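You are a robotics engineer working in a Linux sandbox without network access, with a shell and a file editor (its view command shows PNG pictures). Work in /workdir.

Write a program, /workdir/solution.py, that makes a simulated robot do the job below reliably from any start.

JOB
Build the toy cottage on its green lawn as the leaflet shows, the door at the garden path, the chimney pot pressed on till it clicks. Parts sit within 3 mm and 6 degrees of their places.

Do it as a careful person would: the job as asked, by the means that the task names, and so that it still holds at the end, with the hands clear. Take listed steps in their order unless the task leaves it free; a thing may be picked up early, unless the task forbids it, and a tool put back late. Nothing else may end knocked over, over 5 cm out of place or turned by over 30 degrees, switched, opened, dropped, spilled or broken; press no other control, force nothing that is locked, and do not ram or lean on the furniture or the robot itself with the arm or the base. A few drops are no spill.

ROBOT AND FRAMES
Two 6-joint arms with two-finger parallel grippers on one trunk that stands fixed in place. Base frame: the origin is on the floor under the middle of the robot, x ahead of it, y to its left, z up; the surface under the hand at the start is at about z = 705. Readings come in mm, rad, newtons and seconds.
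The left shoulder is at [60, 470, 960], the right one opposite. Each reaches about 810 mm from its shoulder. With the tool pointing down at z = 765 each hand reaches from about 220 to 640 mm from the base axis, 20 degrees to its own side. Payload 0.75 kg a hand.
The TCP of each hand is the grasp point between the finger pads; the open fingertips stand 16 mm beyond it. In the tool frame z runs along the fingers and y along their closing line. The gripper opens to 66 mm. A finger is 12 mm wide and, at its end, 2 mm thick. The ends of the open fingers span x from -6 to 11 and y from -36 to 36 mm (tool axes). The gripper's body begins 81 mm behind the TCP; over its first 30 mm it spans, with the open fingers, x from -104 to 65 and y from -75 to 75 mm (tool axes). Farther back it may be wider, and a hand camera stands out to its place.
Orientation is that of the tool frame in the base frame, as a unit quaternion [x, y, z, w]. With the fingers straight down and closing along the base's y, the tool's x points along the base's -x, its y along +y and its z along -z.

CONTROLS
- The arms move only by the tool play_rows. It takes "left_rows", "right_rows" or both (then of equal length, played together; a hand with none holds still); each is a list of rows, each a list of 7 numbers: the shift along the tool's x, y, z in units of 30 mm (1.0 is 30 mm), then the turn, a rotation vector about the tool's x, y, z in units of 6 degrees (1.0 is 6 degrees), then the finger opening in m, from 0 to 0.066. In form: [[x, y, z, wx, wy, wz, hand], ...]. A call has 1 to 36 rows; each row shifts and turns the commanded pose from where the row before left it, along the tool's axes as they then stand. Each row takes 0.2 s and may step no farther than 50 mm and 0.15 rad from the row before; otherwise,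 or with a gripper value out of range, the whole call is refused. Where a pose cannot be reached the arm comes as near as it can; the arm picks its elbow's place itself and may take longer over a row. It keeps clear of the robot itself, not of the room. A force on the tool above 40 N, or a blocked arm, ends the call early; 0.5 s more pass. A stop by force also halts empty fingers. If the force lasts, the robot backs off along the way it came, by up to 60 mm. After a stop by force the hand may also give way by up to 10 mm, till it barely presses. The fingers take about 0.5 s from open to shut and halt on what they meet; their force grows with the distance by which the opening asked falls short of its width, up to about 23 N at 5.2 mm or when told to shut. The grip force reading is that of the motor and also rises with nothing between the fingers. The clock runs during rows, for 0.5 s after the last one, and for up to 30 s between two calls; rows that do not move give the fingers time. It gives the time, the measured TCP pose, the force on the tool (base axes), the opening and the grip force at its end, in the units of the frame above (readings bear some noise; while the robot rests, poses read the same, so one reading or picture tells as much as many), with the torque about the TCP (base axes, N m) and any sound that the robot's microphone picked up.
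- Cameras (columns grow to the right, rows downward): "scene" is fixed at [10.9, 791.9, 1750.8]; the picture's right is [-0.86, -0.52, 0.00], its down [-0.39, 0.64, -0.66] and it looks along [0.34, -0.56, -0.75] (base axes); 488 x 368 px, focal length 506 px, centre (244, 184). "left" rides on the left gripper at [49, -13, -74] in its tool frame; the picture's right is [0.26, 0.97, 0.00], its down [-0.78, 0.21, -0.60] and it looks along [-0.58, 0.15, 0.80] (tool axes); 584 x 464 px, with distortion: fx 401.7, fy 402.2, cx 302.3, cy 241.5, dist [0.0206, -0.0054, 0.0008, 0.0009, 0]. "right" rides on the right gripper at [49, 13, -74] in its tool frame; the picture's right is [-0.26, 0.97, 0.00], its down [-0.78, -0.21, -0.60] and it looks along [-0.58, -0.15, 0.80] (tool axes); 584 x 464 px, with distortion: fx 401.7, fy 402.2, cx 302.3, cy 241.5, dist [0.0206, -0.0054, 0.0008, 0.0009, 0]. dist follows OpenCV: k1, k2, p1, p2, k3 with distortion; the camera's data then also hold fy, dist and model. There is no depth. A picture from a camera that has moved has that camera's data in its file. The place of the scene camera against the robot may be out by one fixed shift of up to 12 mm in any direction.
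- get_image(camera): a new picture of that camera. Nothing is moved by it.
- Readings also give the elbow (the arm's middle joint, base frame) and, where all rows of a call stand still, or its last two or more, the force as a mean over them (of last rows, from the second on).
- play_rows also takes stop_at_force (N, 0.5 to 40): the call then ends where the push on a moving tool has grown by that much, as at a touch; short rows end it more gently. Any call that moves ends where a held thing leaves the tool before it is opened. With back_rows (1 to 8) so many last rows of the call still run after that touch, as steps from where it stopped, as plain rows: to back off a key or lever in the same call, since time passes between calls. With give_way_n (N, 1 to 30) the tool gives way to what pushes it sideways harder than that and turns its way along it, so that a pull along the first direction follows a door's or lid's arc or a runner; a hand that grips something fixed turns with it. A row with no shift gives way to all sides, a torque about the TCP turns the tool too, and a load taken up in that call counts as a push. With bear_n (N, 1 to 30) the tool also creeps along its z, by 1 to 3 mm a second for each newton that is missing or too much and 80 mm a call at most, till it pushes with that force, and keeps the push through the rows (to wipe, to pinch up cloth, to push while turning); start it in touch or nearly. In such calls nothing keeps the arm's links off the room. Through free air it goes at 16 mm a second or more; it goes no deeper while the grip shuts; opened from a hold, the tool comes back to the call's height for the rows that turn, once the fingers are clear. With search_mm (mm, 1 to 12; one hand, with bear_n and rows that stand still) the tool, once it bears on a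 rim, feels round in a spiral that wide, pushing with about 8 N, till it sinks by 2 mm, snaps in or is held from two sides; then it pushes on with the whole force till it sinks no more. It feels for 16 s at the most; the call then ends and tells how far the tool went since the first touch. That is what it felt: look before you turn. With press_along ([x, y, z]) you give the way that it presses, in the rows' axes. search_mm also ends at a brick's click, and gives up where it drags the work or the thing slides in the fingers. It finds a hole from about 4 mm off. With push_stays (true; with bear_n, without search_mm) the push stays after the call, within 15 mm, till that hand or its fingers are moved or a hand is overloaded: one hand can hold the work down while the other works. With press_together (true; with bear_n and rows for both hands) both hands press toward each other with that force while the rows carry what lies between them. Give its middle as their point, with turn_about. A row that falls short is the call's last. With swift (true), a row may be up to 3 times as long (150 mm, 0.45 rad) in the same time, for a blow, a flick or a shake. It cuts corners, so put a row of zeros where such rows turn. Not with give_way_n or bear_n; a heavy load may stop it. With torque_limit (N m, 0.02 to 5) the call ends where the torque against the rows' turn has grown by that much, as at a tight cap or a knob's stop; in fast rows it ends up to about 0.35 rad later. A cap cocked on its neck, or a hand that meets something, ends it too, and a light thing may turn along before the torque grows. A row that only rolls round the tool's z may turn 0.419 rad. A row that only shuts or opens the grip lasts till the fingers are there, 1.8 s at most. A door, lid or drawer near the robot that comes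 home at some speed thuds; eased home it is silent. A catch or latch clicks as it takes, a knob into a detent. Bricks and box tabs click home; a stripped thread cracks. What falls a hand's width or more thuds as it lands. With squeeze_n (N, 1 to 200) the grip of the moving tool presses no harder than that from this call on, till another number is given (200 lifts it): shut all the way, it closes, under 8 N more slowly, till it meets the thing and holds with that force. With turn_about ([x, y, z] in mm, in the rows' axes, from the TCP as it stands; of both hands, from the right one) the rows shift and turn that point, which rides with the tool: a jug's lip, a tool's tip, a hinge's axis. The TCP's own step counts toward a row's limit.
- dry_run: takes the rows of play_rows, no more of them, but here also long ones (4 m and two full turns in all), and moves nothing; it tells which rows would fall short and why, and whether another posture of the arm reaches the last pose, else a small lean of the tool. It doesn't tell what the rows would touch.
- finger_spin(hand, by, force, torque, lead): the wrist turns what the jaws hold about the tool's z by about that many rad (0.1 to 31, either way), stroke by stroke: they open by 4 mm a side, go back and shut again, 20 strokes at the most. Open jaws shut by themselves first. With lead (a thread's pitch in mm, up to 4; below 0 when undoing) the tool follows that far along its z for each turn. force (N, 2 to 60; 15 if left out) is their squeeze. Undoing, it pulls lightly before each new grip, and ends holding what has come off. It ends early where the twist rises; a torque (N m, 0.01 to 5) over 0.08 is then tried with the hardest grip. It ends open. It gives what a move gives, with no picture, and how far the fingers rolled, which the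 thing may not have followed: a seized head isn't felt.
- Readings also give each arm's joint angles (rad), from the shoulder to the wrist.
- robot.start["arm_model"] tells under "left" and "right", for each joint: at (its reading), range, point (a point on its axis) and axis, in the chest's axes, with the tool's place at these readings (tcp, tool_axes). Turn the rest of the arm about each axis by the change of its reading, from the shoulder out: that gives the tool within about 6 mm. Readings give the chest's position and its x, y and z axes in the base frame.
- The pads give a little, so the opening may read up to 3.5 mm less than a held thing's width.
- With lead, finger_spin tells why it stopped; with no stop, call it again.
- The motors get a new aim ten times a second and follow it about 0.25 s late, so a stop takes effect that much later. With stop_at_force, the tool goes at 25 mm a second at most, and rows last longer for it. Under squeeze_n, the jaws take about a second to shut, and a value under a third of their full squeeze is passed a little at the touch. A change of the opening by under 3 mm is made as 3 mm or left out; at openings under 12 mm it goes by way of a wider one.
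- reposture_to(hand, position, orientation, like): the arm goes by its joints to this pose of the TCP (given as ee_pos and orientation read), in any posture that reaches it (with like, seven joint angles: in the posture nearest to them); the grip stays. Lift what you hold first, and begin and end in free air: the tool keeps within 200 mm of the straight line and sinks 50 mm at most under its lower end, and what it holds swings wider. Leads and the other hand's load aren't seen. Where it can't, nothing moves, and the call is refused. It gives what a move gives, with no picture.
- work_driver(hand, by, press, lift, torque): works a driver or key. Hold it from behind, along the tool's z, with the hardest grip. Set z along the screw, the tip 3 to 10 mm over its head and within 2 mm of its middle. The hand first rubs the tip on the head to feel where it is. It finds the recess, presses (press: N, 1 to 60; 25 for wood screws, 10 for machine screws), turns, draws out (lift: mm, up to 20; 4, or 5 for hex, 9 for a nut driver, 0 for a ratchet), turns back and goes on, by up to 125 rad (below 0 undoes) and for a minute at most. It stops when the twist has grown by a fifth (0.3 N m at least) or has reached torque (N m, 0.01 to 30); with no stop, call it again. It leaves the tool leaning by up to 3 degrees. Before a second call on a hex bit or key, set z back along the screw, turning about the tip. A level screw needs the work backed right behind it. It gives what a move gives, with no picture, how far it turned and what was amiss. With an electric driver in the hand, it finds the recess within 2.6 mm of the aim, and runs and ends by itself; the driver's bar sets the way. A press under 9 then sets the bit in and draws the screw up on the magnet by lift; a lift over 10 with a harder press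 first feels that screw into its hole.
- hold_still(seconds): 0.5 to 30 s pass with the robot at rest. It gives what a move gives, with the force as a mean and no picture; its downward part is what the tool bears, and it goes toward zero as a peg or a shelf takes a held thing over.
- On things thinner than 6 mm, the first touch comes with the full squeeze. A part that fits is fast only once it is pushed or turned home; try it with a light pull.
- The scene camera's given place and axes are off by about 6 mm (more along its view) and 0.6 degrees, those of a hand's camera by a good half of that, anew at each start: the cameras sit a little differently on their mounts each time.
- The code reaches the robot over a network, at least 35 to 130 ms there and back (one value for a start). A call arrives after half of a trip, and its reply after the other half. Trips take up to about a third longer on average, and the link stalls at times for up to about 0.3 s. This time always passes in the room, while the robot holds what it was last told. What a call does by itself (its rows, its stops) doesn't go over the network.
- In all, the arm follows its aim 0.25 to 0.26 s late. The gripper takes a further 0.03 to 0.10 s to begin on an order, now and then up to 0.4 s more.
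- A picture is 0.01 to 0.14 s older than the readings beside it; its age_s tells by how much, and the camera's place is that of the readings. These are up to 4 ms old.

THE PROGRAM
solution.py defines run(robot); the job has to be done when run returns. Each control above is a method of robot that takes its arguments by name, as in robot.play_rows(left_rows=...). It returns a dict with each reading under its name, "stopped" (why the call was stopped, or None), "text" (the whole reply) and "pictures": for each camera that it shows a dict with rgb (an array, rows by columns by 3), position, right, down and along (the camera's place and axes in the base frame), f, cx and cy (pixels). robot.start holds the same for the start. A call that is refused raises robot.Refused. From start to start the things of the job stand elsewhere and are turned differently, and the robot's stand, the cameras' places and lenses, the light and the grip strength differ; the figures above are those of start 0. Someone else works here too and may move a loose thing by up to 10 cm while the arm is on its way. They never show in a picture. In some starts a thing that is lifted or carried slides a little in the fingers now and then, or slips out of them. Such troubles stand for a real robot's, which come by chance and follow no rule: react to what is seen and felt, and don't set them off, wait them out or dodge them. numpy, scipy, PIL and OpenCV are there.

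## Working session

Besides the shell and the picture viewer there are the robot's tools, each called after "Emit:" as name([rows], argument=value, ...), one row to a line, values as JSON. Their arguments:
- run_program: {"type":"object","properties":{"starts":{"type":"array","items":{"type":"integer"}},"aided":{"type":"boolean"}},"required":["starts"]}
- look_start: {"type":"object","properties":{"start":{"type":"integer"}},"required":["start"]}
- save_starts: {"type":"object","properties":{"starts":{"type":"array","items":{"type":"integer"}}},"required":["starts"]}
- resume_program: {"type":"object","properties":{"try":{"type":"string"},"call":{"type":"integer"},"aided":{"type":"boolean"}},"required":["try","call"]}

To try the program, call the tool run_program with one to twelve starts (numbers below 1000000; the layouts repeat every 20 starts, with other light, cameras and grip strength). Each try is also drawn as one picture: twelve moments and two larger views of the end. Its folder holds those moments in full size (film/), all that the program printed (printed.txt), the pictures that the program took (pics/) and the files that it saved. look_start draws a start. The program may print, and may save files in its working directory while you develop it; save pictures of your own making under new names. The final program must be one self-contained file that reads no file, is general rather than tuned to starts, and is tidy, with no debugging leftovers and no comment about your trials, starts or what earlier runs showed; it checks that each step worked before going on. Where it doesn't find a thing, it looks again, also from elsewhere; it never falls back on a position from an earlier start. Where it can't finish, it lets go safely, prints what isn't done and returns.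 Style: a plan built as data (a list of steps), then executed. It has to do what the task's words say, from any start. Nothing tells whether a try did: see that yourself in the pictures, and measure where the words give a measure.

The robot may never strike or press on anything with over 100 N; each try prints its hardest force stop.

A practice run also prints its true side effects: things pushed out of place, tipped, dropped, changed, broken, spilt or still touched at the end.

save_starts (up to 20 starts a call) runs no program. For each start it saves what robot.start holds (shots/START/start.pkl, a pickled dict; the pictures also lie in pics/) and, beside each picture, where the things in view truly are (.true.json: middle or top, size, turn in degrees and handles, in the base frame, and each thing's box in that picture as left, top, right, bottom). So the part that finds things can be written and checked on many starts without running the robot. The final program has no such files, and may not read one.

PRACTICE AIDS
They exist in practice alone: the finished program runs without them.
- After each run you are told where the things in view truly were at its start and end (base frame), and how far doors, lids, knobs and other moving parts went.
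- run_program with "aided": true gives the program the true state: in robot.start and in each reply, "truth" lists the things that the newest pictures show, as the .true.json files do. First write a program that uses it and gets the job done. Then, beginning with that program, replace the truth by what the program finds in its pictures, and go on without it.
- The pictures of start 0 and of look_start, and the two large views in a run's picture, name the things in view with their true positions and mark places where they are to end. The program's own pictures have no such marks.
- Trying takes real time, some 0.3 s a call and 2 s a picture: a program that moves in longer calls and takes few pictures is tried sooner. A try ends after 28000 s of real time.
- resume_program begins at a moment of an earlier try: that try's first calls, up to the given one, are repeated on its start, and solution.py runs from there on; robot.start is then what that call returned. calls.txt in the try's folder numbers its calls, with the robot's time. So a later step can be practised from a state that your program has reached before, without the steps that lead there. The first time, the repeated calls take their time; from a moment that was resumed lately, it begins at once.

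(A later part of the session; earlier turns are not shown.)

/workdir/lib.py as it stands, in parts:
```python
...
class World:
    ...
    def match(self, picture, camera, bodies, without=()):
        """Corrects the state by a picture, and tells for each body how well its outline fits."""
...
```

View /workdir/runs/027_start53/film.png

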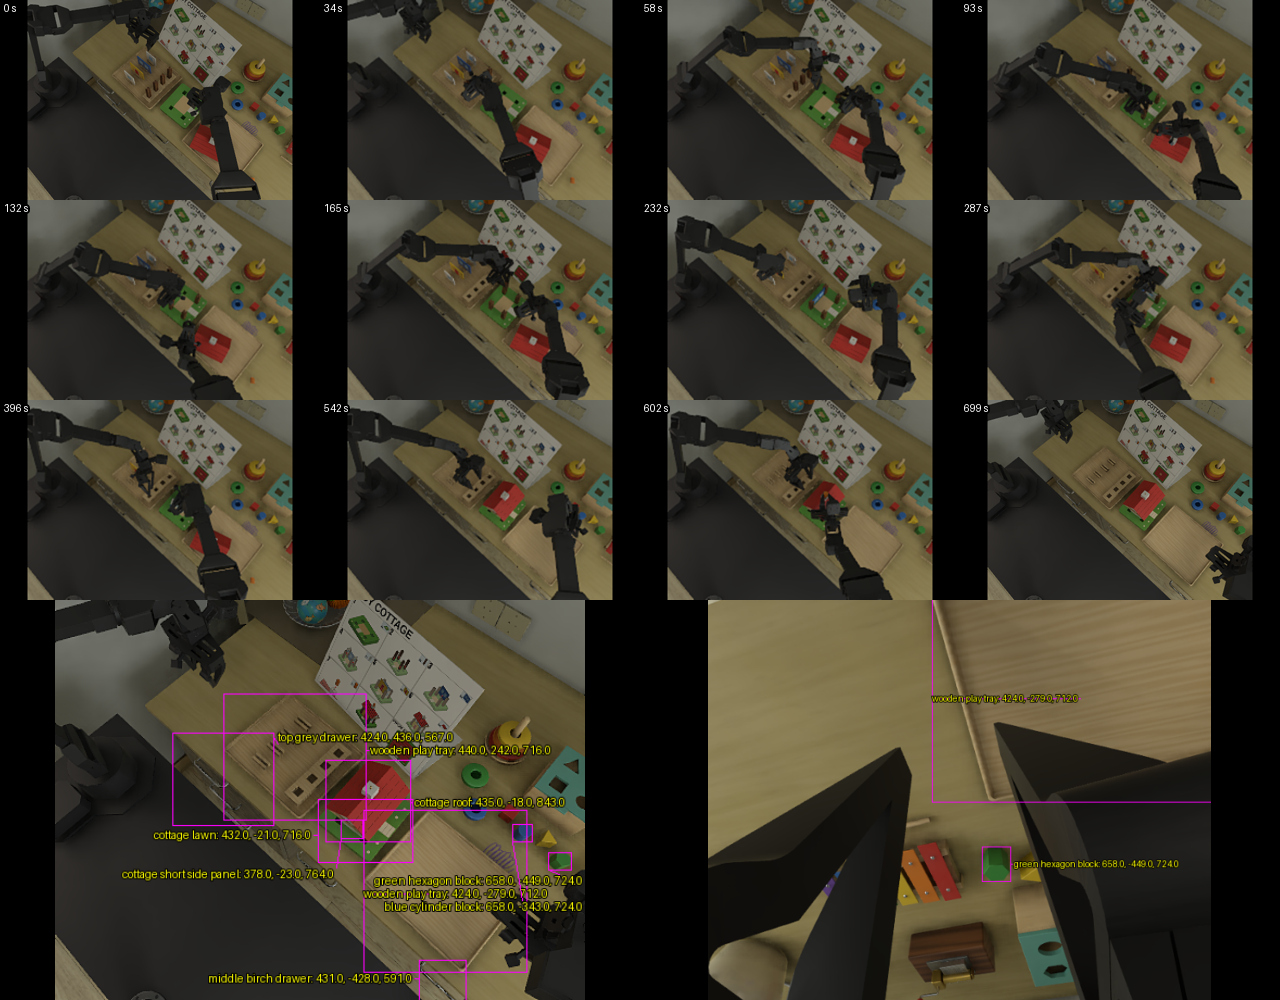

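```bash
cd /workdir && grep -n "match\|TROUBLE\|thud\|SEATED\|pickup" runs/027_start53/trace.txt | awk -F: '$1>195' | cut -c1-230 | sed -n 1,75p; cat dm.py
```

```text
196:  match d104 call 289 right lawn 0.98/125 post 0.95/55 post 0.95/56 post 0.90/49 yellow panel 0.81/24 blue panel 0.92/37 white panel 0.69/71 finger 0.66/72 finger 1.00/68
197:  match d105 call 291 left lawn 0.98/109 post 0.28/3 post 0.60/31 white panel 0.92/12 blue panel 1.00/46 white panel 0.93/91 finger 0.98/64 finger 0.87/45
198:  match d106 call 292 right lawn 0.99/124 post 0.94/56 post 0.98/56 post 0.90/49 yellow panel 0.81/24 blue panel 0.97/34 white panel 0.64/69 finger 0.68/72 finger 1.00/68
200:  match d107 call 295 left lawn 0.93/110 post 0.48/5 post 0.56/29 white panel 1.00/11 blue panel 1.00/43 white panel 0.90/91 finger 0.98/64 finger 0.84/45
201:  match d108 call 296 right lawn 0.98/123 post 0.93/55 post 0.96/56 post 0.91/42 yellow panel 0.77/24 blue panel 1.00/33 white panel 0.69/69 finger 0.67/72 finger 1.00/68
207:  match d109 call 311 left lawn 0.89/90 post 0.83/5 post 0.25/4 post 0.76/28 white panel 1.00/9 blue panel 0.98/40 white panel 0.94/92 finger 1.00/64 finger 0.82/45
208:  match d110 call 312 right lawn 0.98/124 post 0.93/55 post 0.96/55 post 0.74/41 yellow panel 0.77/24 blue panel 0.94/33 white panel 0.60/56 finger 0.67/72 finger 1.00/68
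214:  match d111 call 319 right lawn 0.98/123 post 0.95/56 post 0.95/57 post 0.67/51 yellow panel 0.78/25 blue panel 0.87/30 white panel 0.56/19 finger 0.67/72 finger 1.00/68
215:  match d112 call 319 right white panel 1.00/11
216:  match d113 call 320 left lawn 1.00/86 post 0.97/29 post 0.89/44 post 0.48/21 white panel 1.00/10 blue panel 0.90/19 white panel 0.90/72 finger 1.00/88 finger 0.87/82
217:SEATED white panel [True, np.True_] [-0.47 -2.54  0.01 -2.16 -0.59  0.18] [1.36 0.19 0.52 0.18 1.33 0.28]
218:TROUBLE the white panel is not in its seat
219:pickup right 0.1 [   5.41    0.     75.33   -0.   -172.     -0.  ]
220:  match d114 call 324 right lawn 0.98/119 post 0.55/19 post 0.90/28 post 0.81/26 white panel 0.53/14 white panel 0.73/50 roof 1.00/51 finger 0.86/43 finger 1.00/81
221:  match d115 call 326 right lawn 1.00/101 post 0.55/8 post 0.65/37 post 0.83/39 white panel 0.00/17 blue panel 0.67/2 white panel 0.73/55 roof 1.00/38 finger 0.91/45 finger 1.00/81
222:  match d116 call 326 right lawn 1.00/101 post 0.55/8 post 0.65/37 post 0.83/39 blue panel 0.67/2 white panel 0.73/55 roof 1.00/38 finger 0.91/45 finger 1.00/81
224:  match d117 call 333 right lawn 1.00/124 post 0.66/22 post 1.00/5 post 0.23/21 white panel 0.40/14 white panel 0.79/57 finger 0.76/37 finger 1.00/33
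225:  match d118 call 333 right lawn 1.00/124 post 0.66/22 post 1.00/5 white panel 0.47/14 white panel 0.79/57 finger 0.76/37 finger 1.00/33
227:  call 334 reposture_to stopped None ['heard: thud, thud']
229:  match d119 call 338 right lawn 0.36/126 post 0.33/41 post 0.00/8 post 0.00/11 white panel 0.06/32 blue panel 0.89/18 white panel 0.85/65 finger 0.84/37 finger 1.00/33
230:  match d120 call 338 right lawn 0.35/119 blue panel 0.87/15 white panel 0.85/65 finger 0.84/37 finger 1.00/33
231:  match d121 call 339 left lawn 0.33/38 post 0.13/29 post 0.16/36 post 0.00/44 post 0.12/25 white panel 0.00/3 blue panel 0.84/37 white panel 0.62/63 roof 0.84/64 finger 0.90/70 finger 0.96/74
232:  match d122 call 339 left white panel 0.00/3 blue panel 0.84/37 white panel 0.62/63 roof 0.83/64 finger 0.90/70 finger 0.96/74
233:  match d123 call 339 left lawn 1.00/32 post 0.87/32 post 0.00/53 post 0.02/44 post 0.76/24 white panel 1.00/6 blue panel 1.00/42
234:TROUBLE the lawn is not where it was
235:  match d124 call 343 left yellow panel 1.00/9 roof 0.96/32 finger 0.97/70 finger 0.97/74
236:  match d125 call 343 left lawn 0.99/178 post 0.70/22 post 0.00/21 post 0.00/19 post 0.79/22 white panel 0.94/30 blue panel 0.91/43 finger 0.97/70 finger 0.97/74
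238:  match d126 call 345 left roof 0.91/32 finger 1.00/70 finger 1.00/74
239:  match d127 call 345 left lawn 1.00/221 post 0.65/38 post 0.00/27 post 0.00/40 post 0.67/34 white panel 0.91/46 blue panel 0.93/67 finger 1.00/70 finger 1.00/74
243:  match d128 call 350 right lawn 1.00/115 post 0.71/34 post 0.00/13 post 0.00/12 white panel 0.76/28 blue panel 0.67/6 white panel 0.84/64 finger 0.78/37 finger 1.00/33
244:  match d129 call 350 right lawn 1.00/115 post 0.71/34 white panel 0.77/29 blue panel 0.67/6 white panel 0.84/64 finger 0.78/37 finger 1.00/33
245:  match d130 call 351 left lawn 0.99/69 post 0.93/38 post 0.03/31 post 0.00/45 post 0.90/19 white panel 1.00/10 blue panel 0.85/33 white panel 0.94/67 roof 0.83/66 finger 0.89/70 finger 1.00/64
246:  match d131 call 351 left lawn 0.99/69 post 0.93/38 post 0.90/19 white panel 1.00/10 blue panel 0.85/33 white panel 0.94/67 roof 0.83/65 finger 0.89/70 finger 1.00/64
247:  match d132 call 353 right lawn 0.98/132 post 0.61/32 post 0.00/6 post 0.00/10 white panel 0.42/11 blue panel 0.87/15 white panel 0.85/65 finger 0.73/37 finger 1.00/33
248:  match d133 call 353 right lawn 0.98/132 post 0.61/32 post 0.00/6 white panel 0.42/11 blue panel 0.87/15 white panel 0.85/65 finger 0.73/37 finger 1.00/33
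249:  match d134 call 354 left lawn 0.96/68 post 0.88/38 post 0.00/26 post 0.00/45 post 0.90/19 white panel 1.00/10 blue panel 0.85/33 white panel 0.88/64 roof 0.82/61 finger 0.85/70 finger 1.00/62
250:  match d135 call 354 left lawn 0.96/68 post 0.88/38 post 0.90/19 white panel 1.00/10 blue panel 0.85/33 white panel 0.88/64 roof 0.82/61 finger 0.85/70 finger 1.00/62
252:  match d136 call 360 right lawn 0.99/129 post 0.67/33 post 0.00/3 post 0.00/13 white panel 0.47/12 blue panel 0.86/21 white panel 0.82/65 finger 0.73/37 finger 1.00/33
253:  match d137 call 360 right lawn 0.99/129 post 0.67/33 post 0.00/3 white panel 0.47/12 blue panel 0.86/21 white panel 0.82/65 finger 0.73/37 finger 1.00/33
254:  match d138 call 361 left lawn 0.99/68 post 0.86/39 post 0.03/28 post 0.00/45 post 0.90/20 white panel 1.00/10 blue panel 0.85/33 white panel 0.87/63 roof 0.82/63 finger 0.89/70 finger 1.00/61
255:  match d139 call 361 left lawn 0.99/68 post 0.86/39 post 0.90/20 white panel 1.00/10 blue panel 0.85/33 white panel 0.87/63 roof 0.82/63 finger 0.89/70 finger 1.00/61
261:  match d140 call 376 right lawn 1.00/126 post 0.60/29 post 0.00/5 post 0.00/22 white panel 0.42/11 blue panel 0.74/6 white panel 0.81/62 finger 0.73/37 finger 1.00/33
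262:  match d141 call 376 right lawn 1.00/126 post 0.60/29 post 0.00/5 white panel 0.42/11 blue panel 0.63/4 white panel 0.80/65 finger 0.73/37 finger 1.00/33
263:  match d142 call 377 left lawn 0.99/68 post 0.86/39 post 0.04/26 post 0.00/44 post 0.90/19 white panel 1.00/10 blue panel 0.85/33 white panel 0.88/50 roof 0.81/62 finger 0.86/70 finger 1.00/58
264:  match d143 call 377 left lawn 0.99/68 post 0.86/39 post 0.90/19 white panel 1.00/10 blue panel 0.85/33 white panel 0.88/50 roof 0.81/62 finger 0.86/70 finger 1.00/58
270:  match d144 call 384 left lawn 0.99/69 post 0.92/37 post 0.17/47 post 0.00/53 post 0.89/18 white panel 1.00/10 blue panel 0.88/33 white panel 1.00/16 roof 0.83/63 finger 0.92/70 finger 1.00/53
271:  match d145 call 384 left lawn 0.99/69 post 0.92/37 post 0.89/18 white panel 1.00/10 blue panel 0.88/33 white panel 1.00/16 roof 0.83/63 finger 0.92/70 finger 1.00/53
272:  match d146 call 385 right lawn 1.00/112 post 0.50/23 post 0.00/27 post 0.00/36 white panel 0.36/14 white panel 0.90/60 roof 0.98/45 finger 1.00/41 finger 1.00/81
273:  match d147 call 385 right lawn 1.00/113 post 0.50/23 white panel 0.36/14 white panel 0.90/60 roof 0.98/45 finger 1.00/41 finger 1.00/81
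274:SEATED white panel [np.True_, np.True_] [-0.13 -0.08  0.17 -0.03 -0.25  0.08] [0.54 0.2  0.64 0.2  0.57 0.28]
276:pickup left 3.2 [  10.57   -0.     76.59 -169.14    0.     61.56]
277:  match d148 call 388 left yellow panel 0.98/53 finger 0.96/88 finger 0.99/83
278:  match d149 call 391 left yellow panel 0.96/72 finger 1.00/88 finger 0.99/83
280:  match d150 call 396 left yellow panel 0.51/68 finger 0.85/60 finger 0.51/45
281:  match d151 call 396 left yellow panel 0.51/68
284:  match d152 call 402 left post 1.00/13 post 0.85/39 white panel 1.00/10 yellow panel 0.65/68 blue panel 0.88/15 finger 0.98/60 finger 0.09/45
285:  match d153 call 402 left post 1.00/13 post 0.85/39 white panel 1.00/10 yellow panel 0.65/68 blue panel 0.88/15 finger 0.98/60
286:  match d154 call 403 right lawn 0.96/150 post 0.92/46 post 0.00/46 post 0.00/23 post 0.62/17 white panel 1.00/5 yellow panel 0.88/87 blue panel 0.00/5 white panel 0.67/6 roof 1.00/33 finger 0.87/61 finger 1.00/68
287:  match d155 call 403 right lawn 0.96/150 post 0.92/46 post 0.62/17 white panel 1.00/5 yellow panel 0.88/87 blue panel 0.00/5 white panel 0.67/6 roof 1.00/33 finger 0.87/61 finger 1.00/68
288:  match d156 call 405 left post 1.00/12 post 0.97/38 white panel 0.46/12 yellow panel 0.67/68 blue panel 0.88/15 finger 0.98/60 finger 0.07/45
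289:  match d157 call 405 left post 1.00/12 post 0.97/38 white panel 0.46/12 yellow panel 0.67/68 blue panel 0.88/15 finger 0.98/60
290:  match d158 call 406 right lawn 0.96/150 post 0.93/45 post 0.00/46 post 0.00/18 post 1.00/9 white panel 1.00/3 yellow panel 0.85/89 blue panel 0.00/6 white panel 0.33/3 roof 1.00/32 finger 0.84/57 finger 1.00/68
291:  match d159 call 406 right lawn 0.96/150 post 0.93/45 post 1.00/9 white panel 1.00/3 yellow panel 0.85/89 blue panel 0.00/6 white panel 0.33/3 roof 1.00/32 finger 0.84/57 finger 1.00/68
293:  match d160 call 412 left post 1.00/18 post 0.95/42 white panel 0.31/13 yellow panel 0.68/68 blue panel 0.83/16 finger 0.98/60 finger 0.02/45
294:  match d161 call 412 left post 1.00/18 post 0.95/41 yellow panel 0.68/68 blue panel 0.83/16 finger 0.98/60
295:  match d162 call 413 right lawn 0.95/151 post 0.95/43 post 0.00/43 post 0.00/12 post 0.78/8 yellow panel 0.87/90 blue panel 0.00/6 white panel 0.33/3 roof 1.00/31 finger 0.89/53 finger 1.00/68
296:  match d163 call 413 right lawn 0.95/151 post 0.95/43 post 0.78/8 yellow panel 0.87/90 blue panel 0.00/6 white panel 0.33/3 roof 1.00/31 finger 0.89/53 finger 1.00/68
302:  match d164 call 425 left post 1.00/32 post 0.97/57 white panel 0.31/13 yellow panel 0.67/62 blue panel 0.95/18 finger 0.97/60 finger 0.04/45
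303:  match d165 call 425 left post 1.00/32 post 0.95/58 yellow panel 0.67/62 blue panel 0.95/18 finger 0.97/60
304:  match d166 call 426 right lawn 0.93/150 post 0.92/40 post 0.00/42 post 0.00/6 post 1.00/2 yellow panel 0.79/84 blue panel 0.00/6 white panel 0.00/3 roof 1.00/32 finger 0.77/47 finger 1.00/68
305:  match d167 call 426 right lawn 0.93/150 post 0.92/40 post 0.00/6 post 1.00/2 yellow panel 0.79/84 blue panel 0.00/6 white panel 0.00/3 roof 1.00/32 finger 0.77/47 finger 1.00/68
311:  match d168 call 433 right lawn 0.99/84 post 0.95/44 post 0.00/46 post 0.00/19 post 0.89/27 white panel 1.00/8 yellow panel 1.00/28 blue panel 1.00/11 white panel 1.00/7 roof 1.00/32 finger 0.87/30 finger 1.00/68
312:  match d169 call 433 right lawn 0.99/84 post 0.95/44 post 0.89/27 white panel 1.00/8 yellow panel 1.00/28 blue panel 1.00/11 white panel 0.88/7 roof 1.00/32 finger 0.87/30 finger 1.00/68
313:  match d170 call 434 left lawn 1.00/29 post 0.96/74 post 0.66/70 white panel 0.38/26 yellow panel 0.98/35 blue panel 0.89/18 finger 0.99/88 finger 0.94/82
314:SEATED yellow panel [np.True_, np.True_] [-0.15  0.08 -0.02 -0.14  0.22 -0.06] [0.58 0.55 0.33 0.45 0.49 0.36]
import sys,glob,cv2
from plot import grid
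d=sorted(glob.glob('runs/%s*'%sys.argv[1]))[0]; 
def idx(a):
    if '-' in a: x,y=a.split('-'); return range(int(x),int(y)+1)
    return [int(a)]
ims=[cv2.imread('%s/d%03d.jpg'%(d,i)) for a in sys.argv[3:] for i in idx(a)]; ims=[i for i in ims if i is not None]
grid(ims,int(sys.argv[2]),'v/m1.png')
```

```bash
cd /workdir && python3 dm.py 027_start53 3 110-115 121 125 127
```

```text
(no output)
```

View /workdir/v/m1.png

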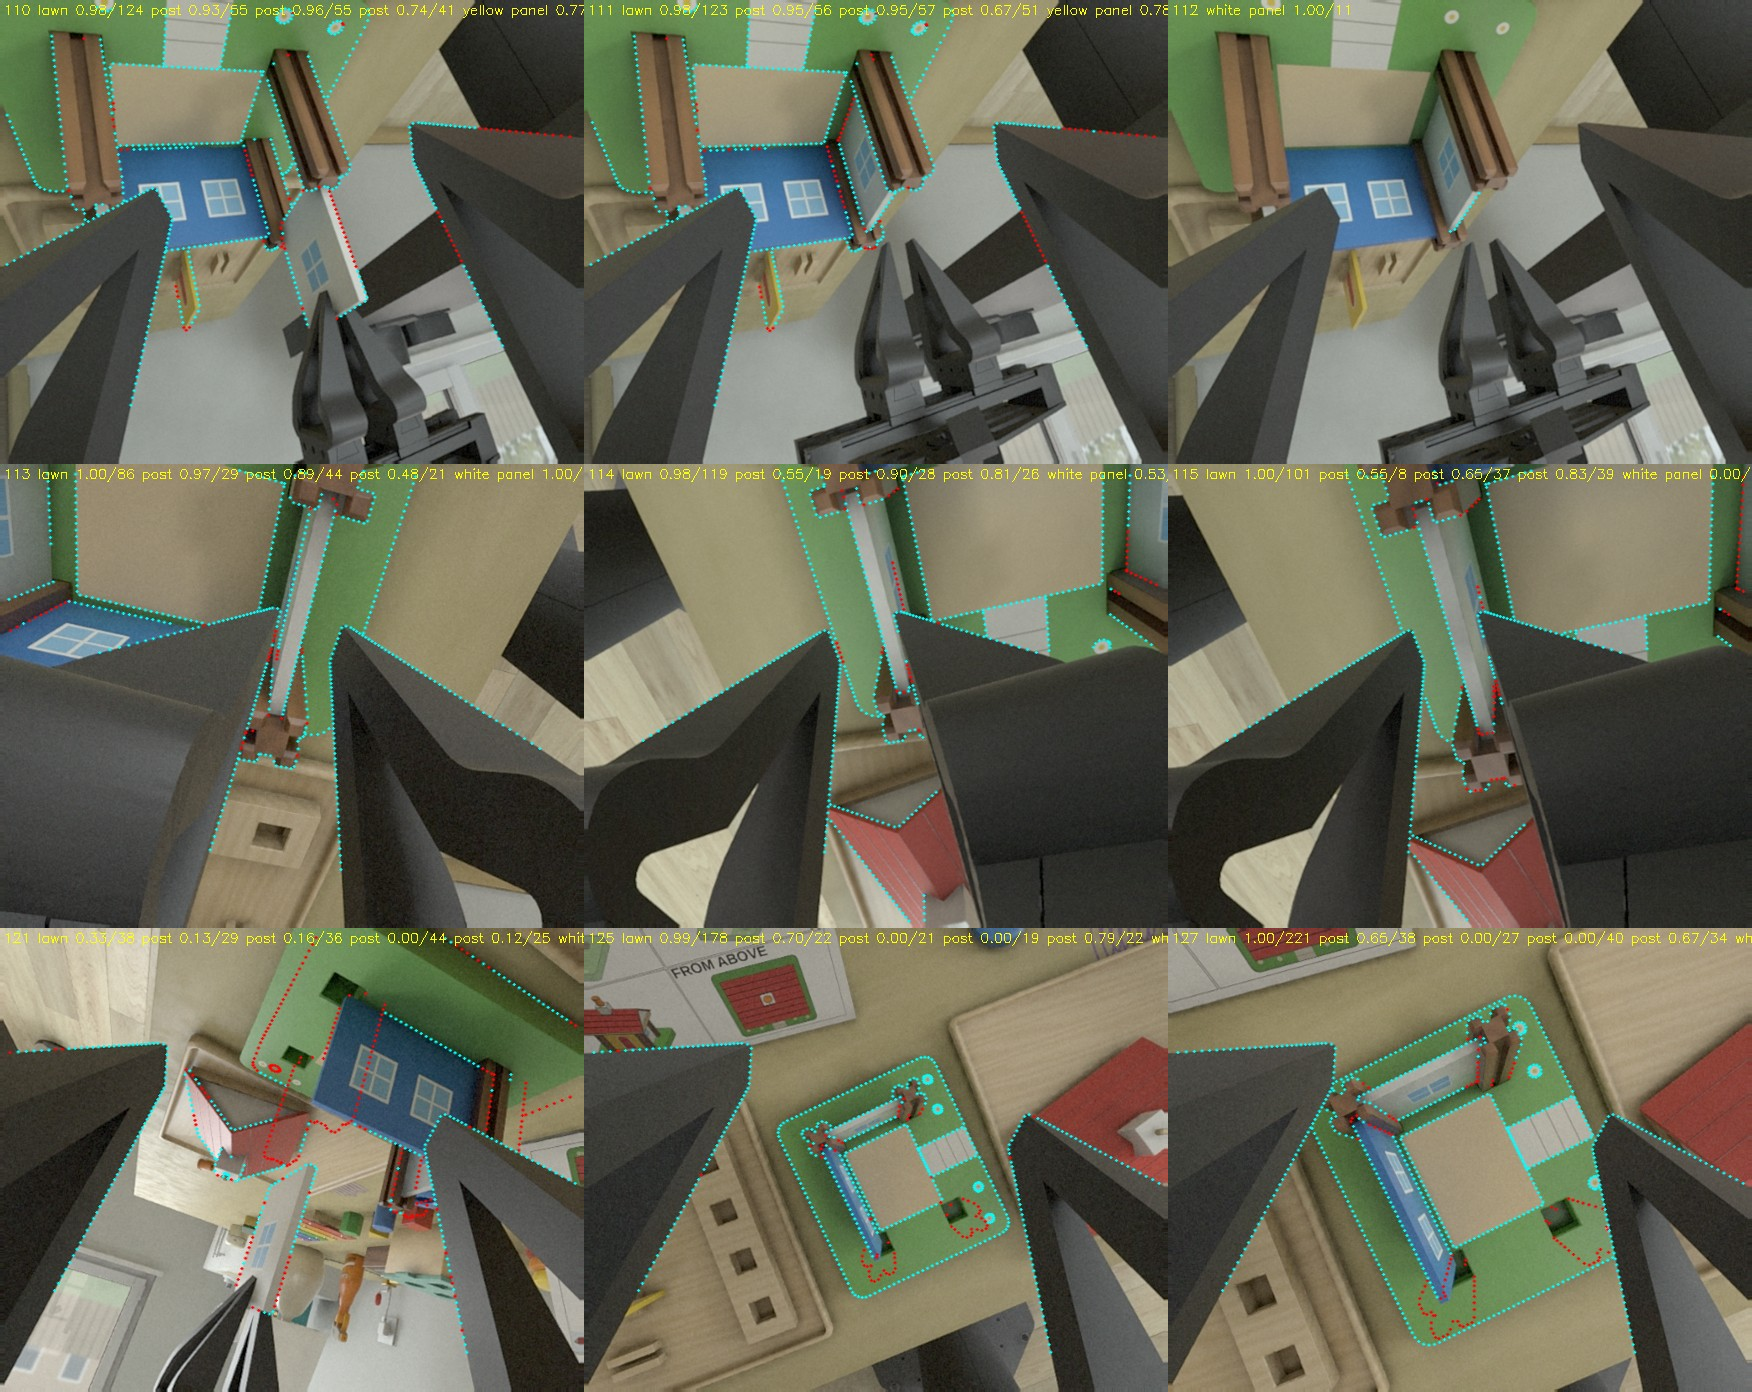

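```bash
cd /workdir && awk '/find the chimney/,0' runs/027_start53/trace.txt | grep "match\|TROUBLE\|thud\|pickup\|spot\|grip" | sed 's/post [0-9.\/]* //g; s/[a-z]* panel [0-9.\/]* //g' | cut -c1-150 | sed -n 1,50p
```

```text
  match d214 call 497 right lawn 0.88/15 finger 0.84/72 finger 0.99/68
  match d215 call 497 right pot 0.92/16 finger 0.84/72 finger 0.99/68
   spot pot 0.51 [ 386. -478.  718.] [-0.82 -0.56  0.05] -145 0.92/16
  match d216 call 497 right pot 0.89/15 finger 0.84/72 finger 0.99/68
   spot pot 0.51 [ 386. -478.  718.] [0.82 0.58 0.05] 35 0.89/15
  match d217 call 497 right pot 0.47/11 finger 0.84/72 finger 0.99/68
   spot pot 0.46 [ 386. -477.  717.] [-1.   -0.05  0.05] -176 0.47/11
  match d218 call 497 right pot 0.56/11 finger 0.84/72 finger 0.99/68
   spot pot 0.46 [ 385. -478.  718.] [1.   0.04 0.05] 2 0.56/11
  match d219 call 497 right pot 0.45/13 finger 0.84/72 finger 0.99/68
   spot pot 0.42 [ 387. -476.  720.] [ 0. -0.  1.] 0 0.45/13
  match d220 call 497 right pot 0.62/19 finger 0.84/72 finger 0.99/68
   spot pot 0.40 [ 389. -479.  720.] [-0. -0. -1.] 170 0.62/19
  match d221 call 499 right finger 1.00/72 finger 1.00/68
  match d222 call 499 right pot 0.95/43 finger 1.00/72 finger 1.00/68
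   spot pot 0.68 [ 385. -477.  715.] [-0.81 -0.59  0.05] -143 0.95/43
  match d223 call 499 right pot 0.79/42 finger 1.00/72 finger 1.00/68
   spot pot 0.68 [ 386. -477.  716.] [0.83 0.55 0.04] 33 0.79/42
  match d224 call 499 right pot 0.55/29 finger 1.00/72 finger 1.00/68
   spot pot 0.65 [ 388. -475.  718.] [ 0. -0. -1.] 168 0.55/29
  match d225 call 499 right pot 0.35/37 finger 1.00/72 finger 1.00/68
   spot pot 0.59 [ 387. -475.  719.] [-0.  0.  1.] 9 0.35/37
pickup right 1.1 [-10.1    0.    18.05   0.   100.     0.  ]
  match d226 call 502 right pot 0.89/45 finger 0.96/75 finger 1.00/80
  match d227 call 505 right pot 0.86/53 finger 0.80/75 finger 1.00/80
gripped 17.3 [-0.22 -1.8   0.49  0.35 -0.16 -0.09]
  match d228 call 512 right pot 0.72/52 finger 0.77/52 finger 0.98/64
  match d229 call 518 right pot 0.65/54 finger 0.34/34 finger 0.94/65
  match d230 call 518 right pot 0.65/54 finger 0.94/65
  match d231 call 519 left lawn 0.83/2 roof 0.95/184 pot 0.82/32 finger 0.87/70 finger 0.90/39
  match d232 call 521 right roof 0.82/109 pot 0.42/54 finger 0.22/36 finger 0.61/66
  match d233 call 521 right roof 0.82/109 pot 0.42/54 finger 0.61/66
  match d234 call 521 right pot 0.61/47
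  match d235 call 522 left lawn 1.00/2 roof 0.95/184 pot 0.91/32 finger 0.82/70 finger 0.88/33
  match d236 call 528 right roof 0.85/128 pot 0.43/54 finger 0.30/39 finger 0.53/68
  match d237 call 528 right roof 0.85/128 pot 0.42/54 finger 0.55/66
  match d238 call 528 right pot 0.63/47
  match d239 call 529 left lawn 1.00/2 roof 0.94/181 pot 0.05/34 finger 0.92/70 finger 0.84/31
  match d240 call 529 left lawn 1.00/2 roof 0.93/181 finger 0.92/70 finger 0.84/31
  match d241 call 535 right roof 0.88/128 pot 0.59/45 finger 0.29/40 finger 0.42/72
  match d242 call 535 right roof 0.88/128 pot 0.59/45 finger 0.42/72
  match d243 call 535 right pot 0.54/42
  match d244 call 536 left lawn 1.00/2 roof 0.94/185 pot 0.21/33 finger 0.90/70 finger 0.86/34
  match d245 call 536 left lawn 1.00/2 roof 0.94/185 finger 0.90/70 finger 0.86/34
TROUBLE the pot is caught
  match d246 call 546 right roof 0.78/41 pot 0.46/40 finger 0.43/46 finger 0.74/75
  match d247 call 546 right pot 0.49/39
  match d248 call 547 left lawn 1.00/3 roof 0.95/184 pot 0.03/33 finger 0.94/70 finger 0.93/42
  match d249 call 547 left lawn 1.00/3 roof 0.96/184 finger 0.94/70 finger 0.93/42
  match d250 call 549 right roof 0.61/100 pot 0.47/38 finger 0.46/47 finger 0.47/74
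```

```bash
cd /workdir && python3 dm.py 027_start53 3 227-229 231 232 234-236 239
```

```text
(no output)
```

View /workdir/v/m1.png

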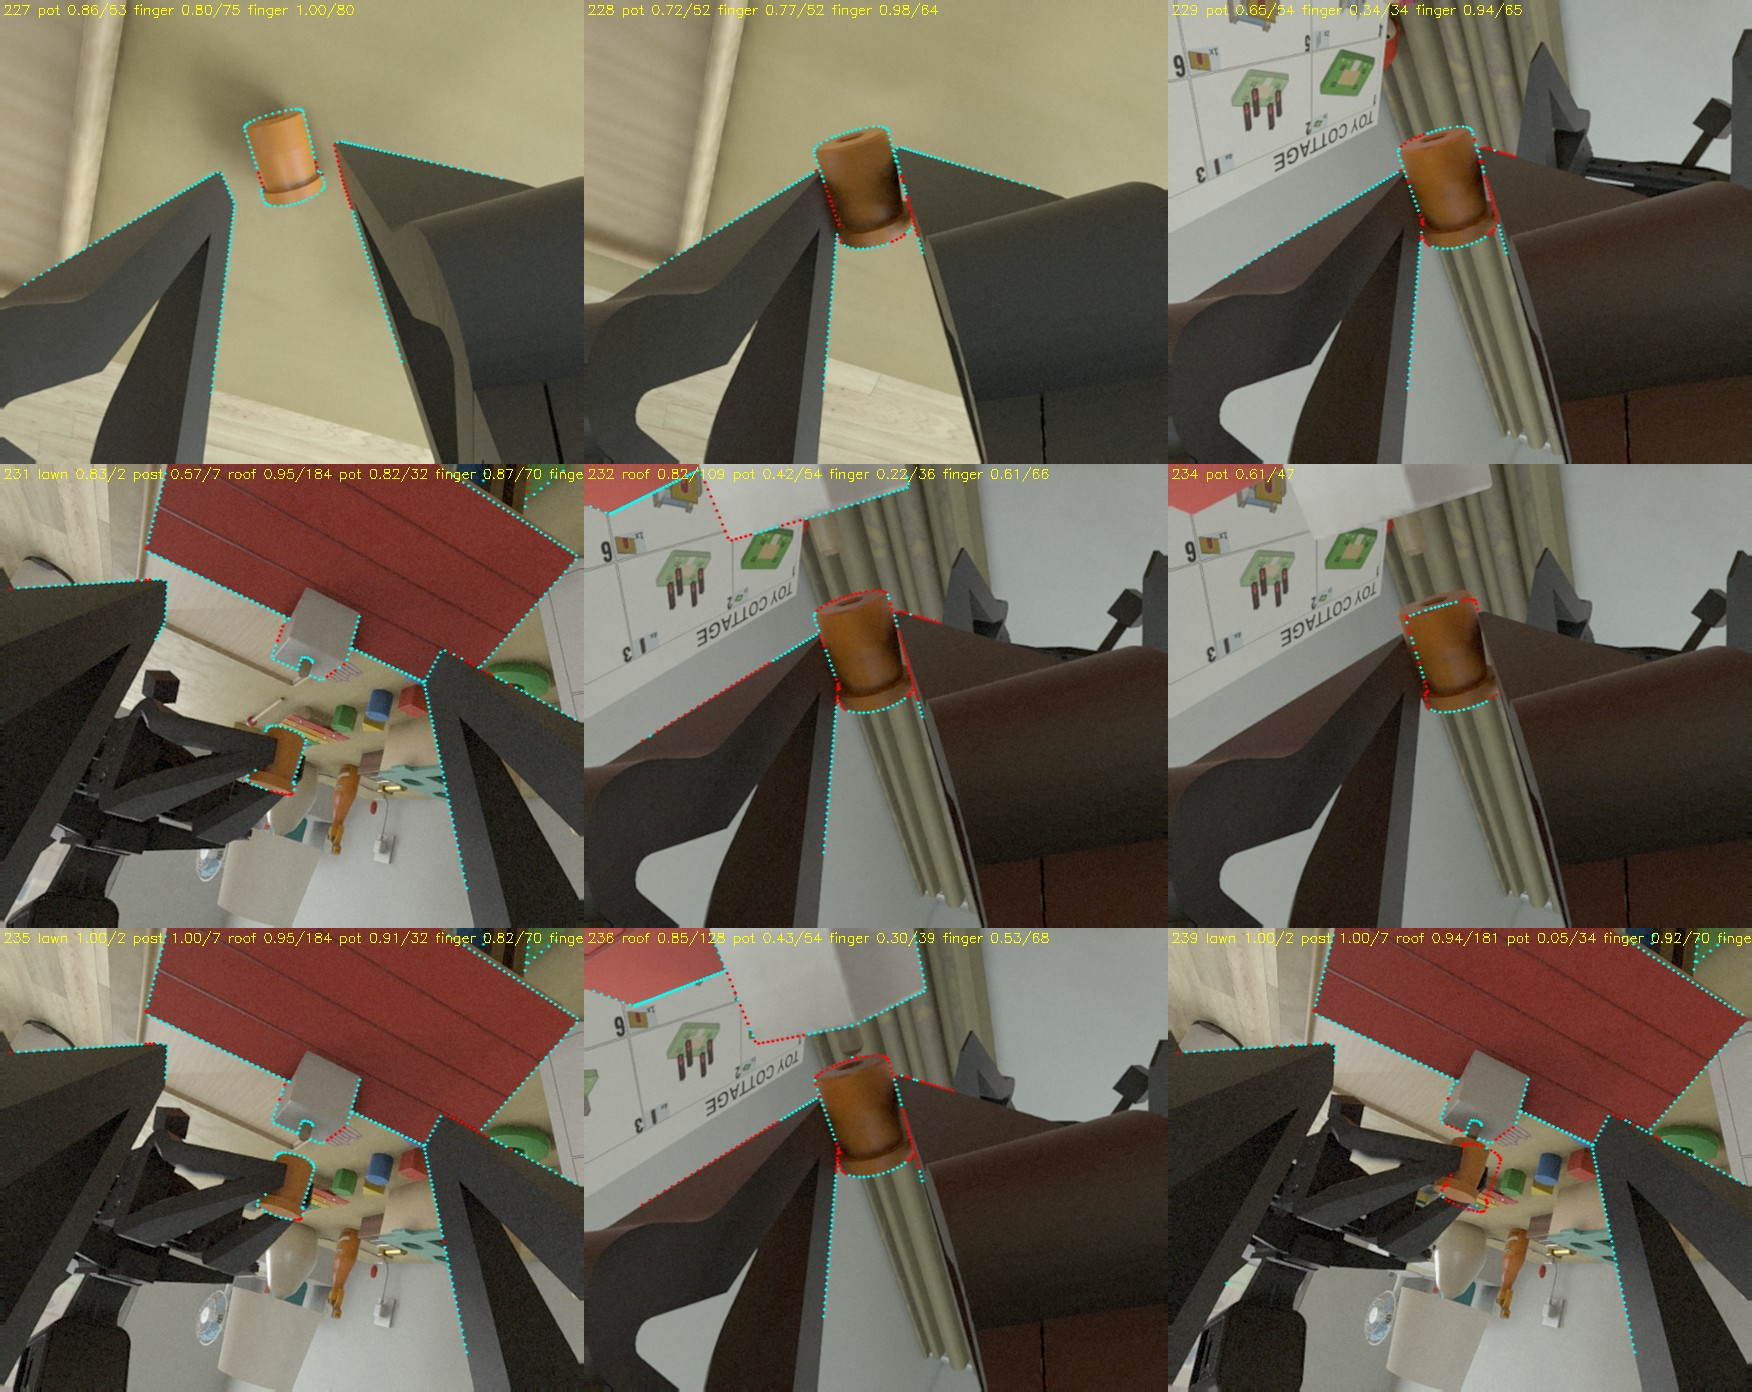

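```bash
cd /workdir && python3 - <<'E'
import re,glob,collections
# how often do seated parts score badly in runs that went well?
bad=collections.Counter(); tot=0
for f in sorted(glob.glob('runs/02[3-7]*/trace.txt')):
    if '027_start53' in f: continue
    last=None
    for l in open(f):
        if l.startswith('====='): step=l.strip()
        m=re.match(r'  match d(\d+) call (\d+) (\w+) (.*)',l)
        if not m or m.group(2)==last: continue
        last=m.group(2); tot+=1
        it=re.findall(r'([a-z ]+?) ([\d.]+)/(\d+)',m.group(4))
        for n,s,c in it:
            if n.strip()!='finger' and float(s)<0.2 and int(c)>20: print(f[5:16],m.group(1),step[6:30],n,s,c)
print(tot)
E
```

```text
023_start22 074 slide in the back wall white panel 0.12 25
024_start28 113 slide in one side wall  white panel 0.07 30
024_start28 139 slide in the door at the  white panel 0.00 21
024_start28 142 slide in the door at the  white panel 0.08 23
024_start28 145 slide in the door at the  white panel 0.08 25
024_start30 023 stand post 1 in a socket  roof 0.04 24
024_start30 026 stand post 1 in a socket  roof 0.04 24
024_start30 029 stand post 1 in a socket  roof 0.08 26
024_start30 032 stand post 1 in a socket  roof 0.08 26
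024_start30 034 stand post 1 in a socket  roof 0.12 26
024_start30 041 stand post 2 in a socket  roof 0.00 27
024_start30 044 stand post 2 in a socket  roof 0.00 25
024_start30 047 stand post 2 in a socket  roof 0.00 23
024_start30 050 stand post 2 in a socket  roof 0.00 25
024_start30 052 stand post 2 in a socket  roof 0.00 26
024_start30 101 slide in the back wall  roof 0.19 25
024_start30 131 slide in the other side   white panel 0.12 25
024_start31 189 set the roof on  white panel 0.04 22
025_start33 156 set the pot on the chimn pot 0.00 24
025_start34 108 slide in one side wall  white panel 0.19 65
025_start34 114 slide in one side wall  white panel 0.19 83
025_start34 131 slide in the other side   white panel 0.18 32
025_start34 135 slide in the other side   white panel 0.10 28
025_start34 154 slide in the door at the  white panel 0.19 25
025_start35 118 slide in the other side   white panel 0.11 27
025_start37 129 slide in the other side   white panel 0.15 58
025_start39 123 slide in the other side   white panel 0.16 24
025_start45 125 slide in the other side   post 0.15 34
025_start45 144 set the roof on  white panel 0.10 29
026_start53 168 slide in the door at the  white panel 0.18 44
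026_start53 192 slide in the door at the  white panel 0.00 33
026_start53 198 slide in the door at the  white panel 0.00 21
027_start33 193 set the pot on the chimn  pot 0.11 35
027_start33 197 set the pot on the chimn  pot 0.11 32
027_start33 207 set the pot on the chimn  pot 0.17 64
027_start33 211 set the pot on the chimn  pot 0.02 55
4379
```

```bash
cd /workdir && ls runs/027_start53/pics | head -8; ls runs/027_start53/pics | wc -l; cat runs/027_start53/pics/$(ls runs/027_start53/pics | grep json | sed -n 5p); du -sh runs; df -h . | tail -1; cat dev.py; grep -n "def draw" -A14 plot.py dev.py | head -40
```

```text
000_left.json
000_left.png
000_right.json
000_right.png
000_scene.json
000_scene.png
002_left.json
002_left.png
396
{"position": [430.7, 231.8, 1100.2], "right": [-0.6007, 0.7986, -0.0365], "down": [0.7974, 0.6018, 0.0456], "along": [0.0584, -0.0017, -0.9983], "f": 401.7, "cx": 302.3, "cy": 241.5, "fy": 402.2, "dist": [0.0206, -0.0054, 0.0008, 0.0009, 0], "model": "radial", "age_s": 0.04}2.7G	runs
/dev/vda        252G  4.2G   77G   6% /
import pickle,json,time,glob,sys
from plot import *
def draw(picture,world,title='',scale=1.0,o=None):
    im=(255*(picture.rgb.clip(0,255)[...,::-1]/255.)**0.65).astype(np.uint8).copy()
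    im=cv2.resize(im,None,fx=scale,fy=scale,interpolation=cv2.INTER_CUBIC)
    o,f=o or world.debug[:2]
    for p,k in zip(o.pixels,f):
        q=tuple(np.round(((p+.5)*scale-.5)*16).astype(int)); cv2.circle(im,q,14,(255,255,0) if k else (0,0,255),-1,cv2.LINE_AA,4)
    cv2.putText(im,title,(3,14),0,.45,(0,255,255)); return im
np.set_printoptions(precision=2,suppress=True,linewidth=170)
dev.py:3:def draw(picture,world,title='',scale=1.0,o=None):
dev.py-4-    im=(255*(picture.rgb.clip(0,255)[...,::-1]/255.)**0.65).astype(np.uint8).copy()
dev.py-5-    im=cv2.resize(im,None,fx=scale,fy=scale,interpolation=cv2.INTER_CUBIC)
dev.py-6-    o,f=o or world.debug[:2]
dev.py-7-    for p,k in zip(o.pixels,f):
dev.py-8-        q=tuple(np.round(((p+.5)*scale-.5)*16).astype(int)); cv2.circle(im,q,14,(255,255,0) if k else (0,0,255),-1,cv2.LINE_AA,4)
dev.py-9-    cv2.putText(im,title,(3,14),0,.45,(0,255,255)); return im
dev.py-10-np.set_printoptions(precision=2,suppress=True,linewidth=170)
```

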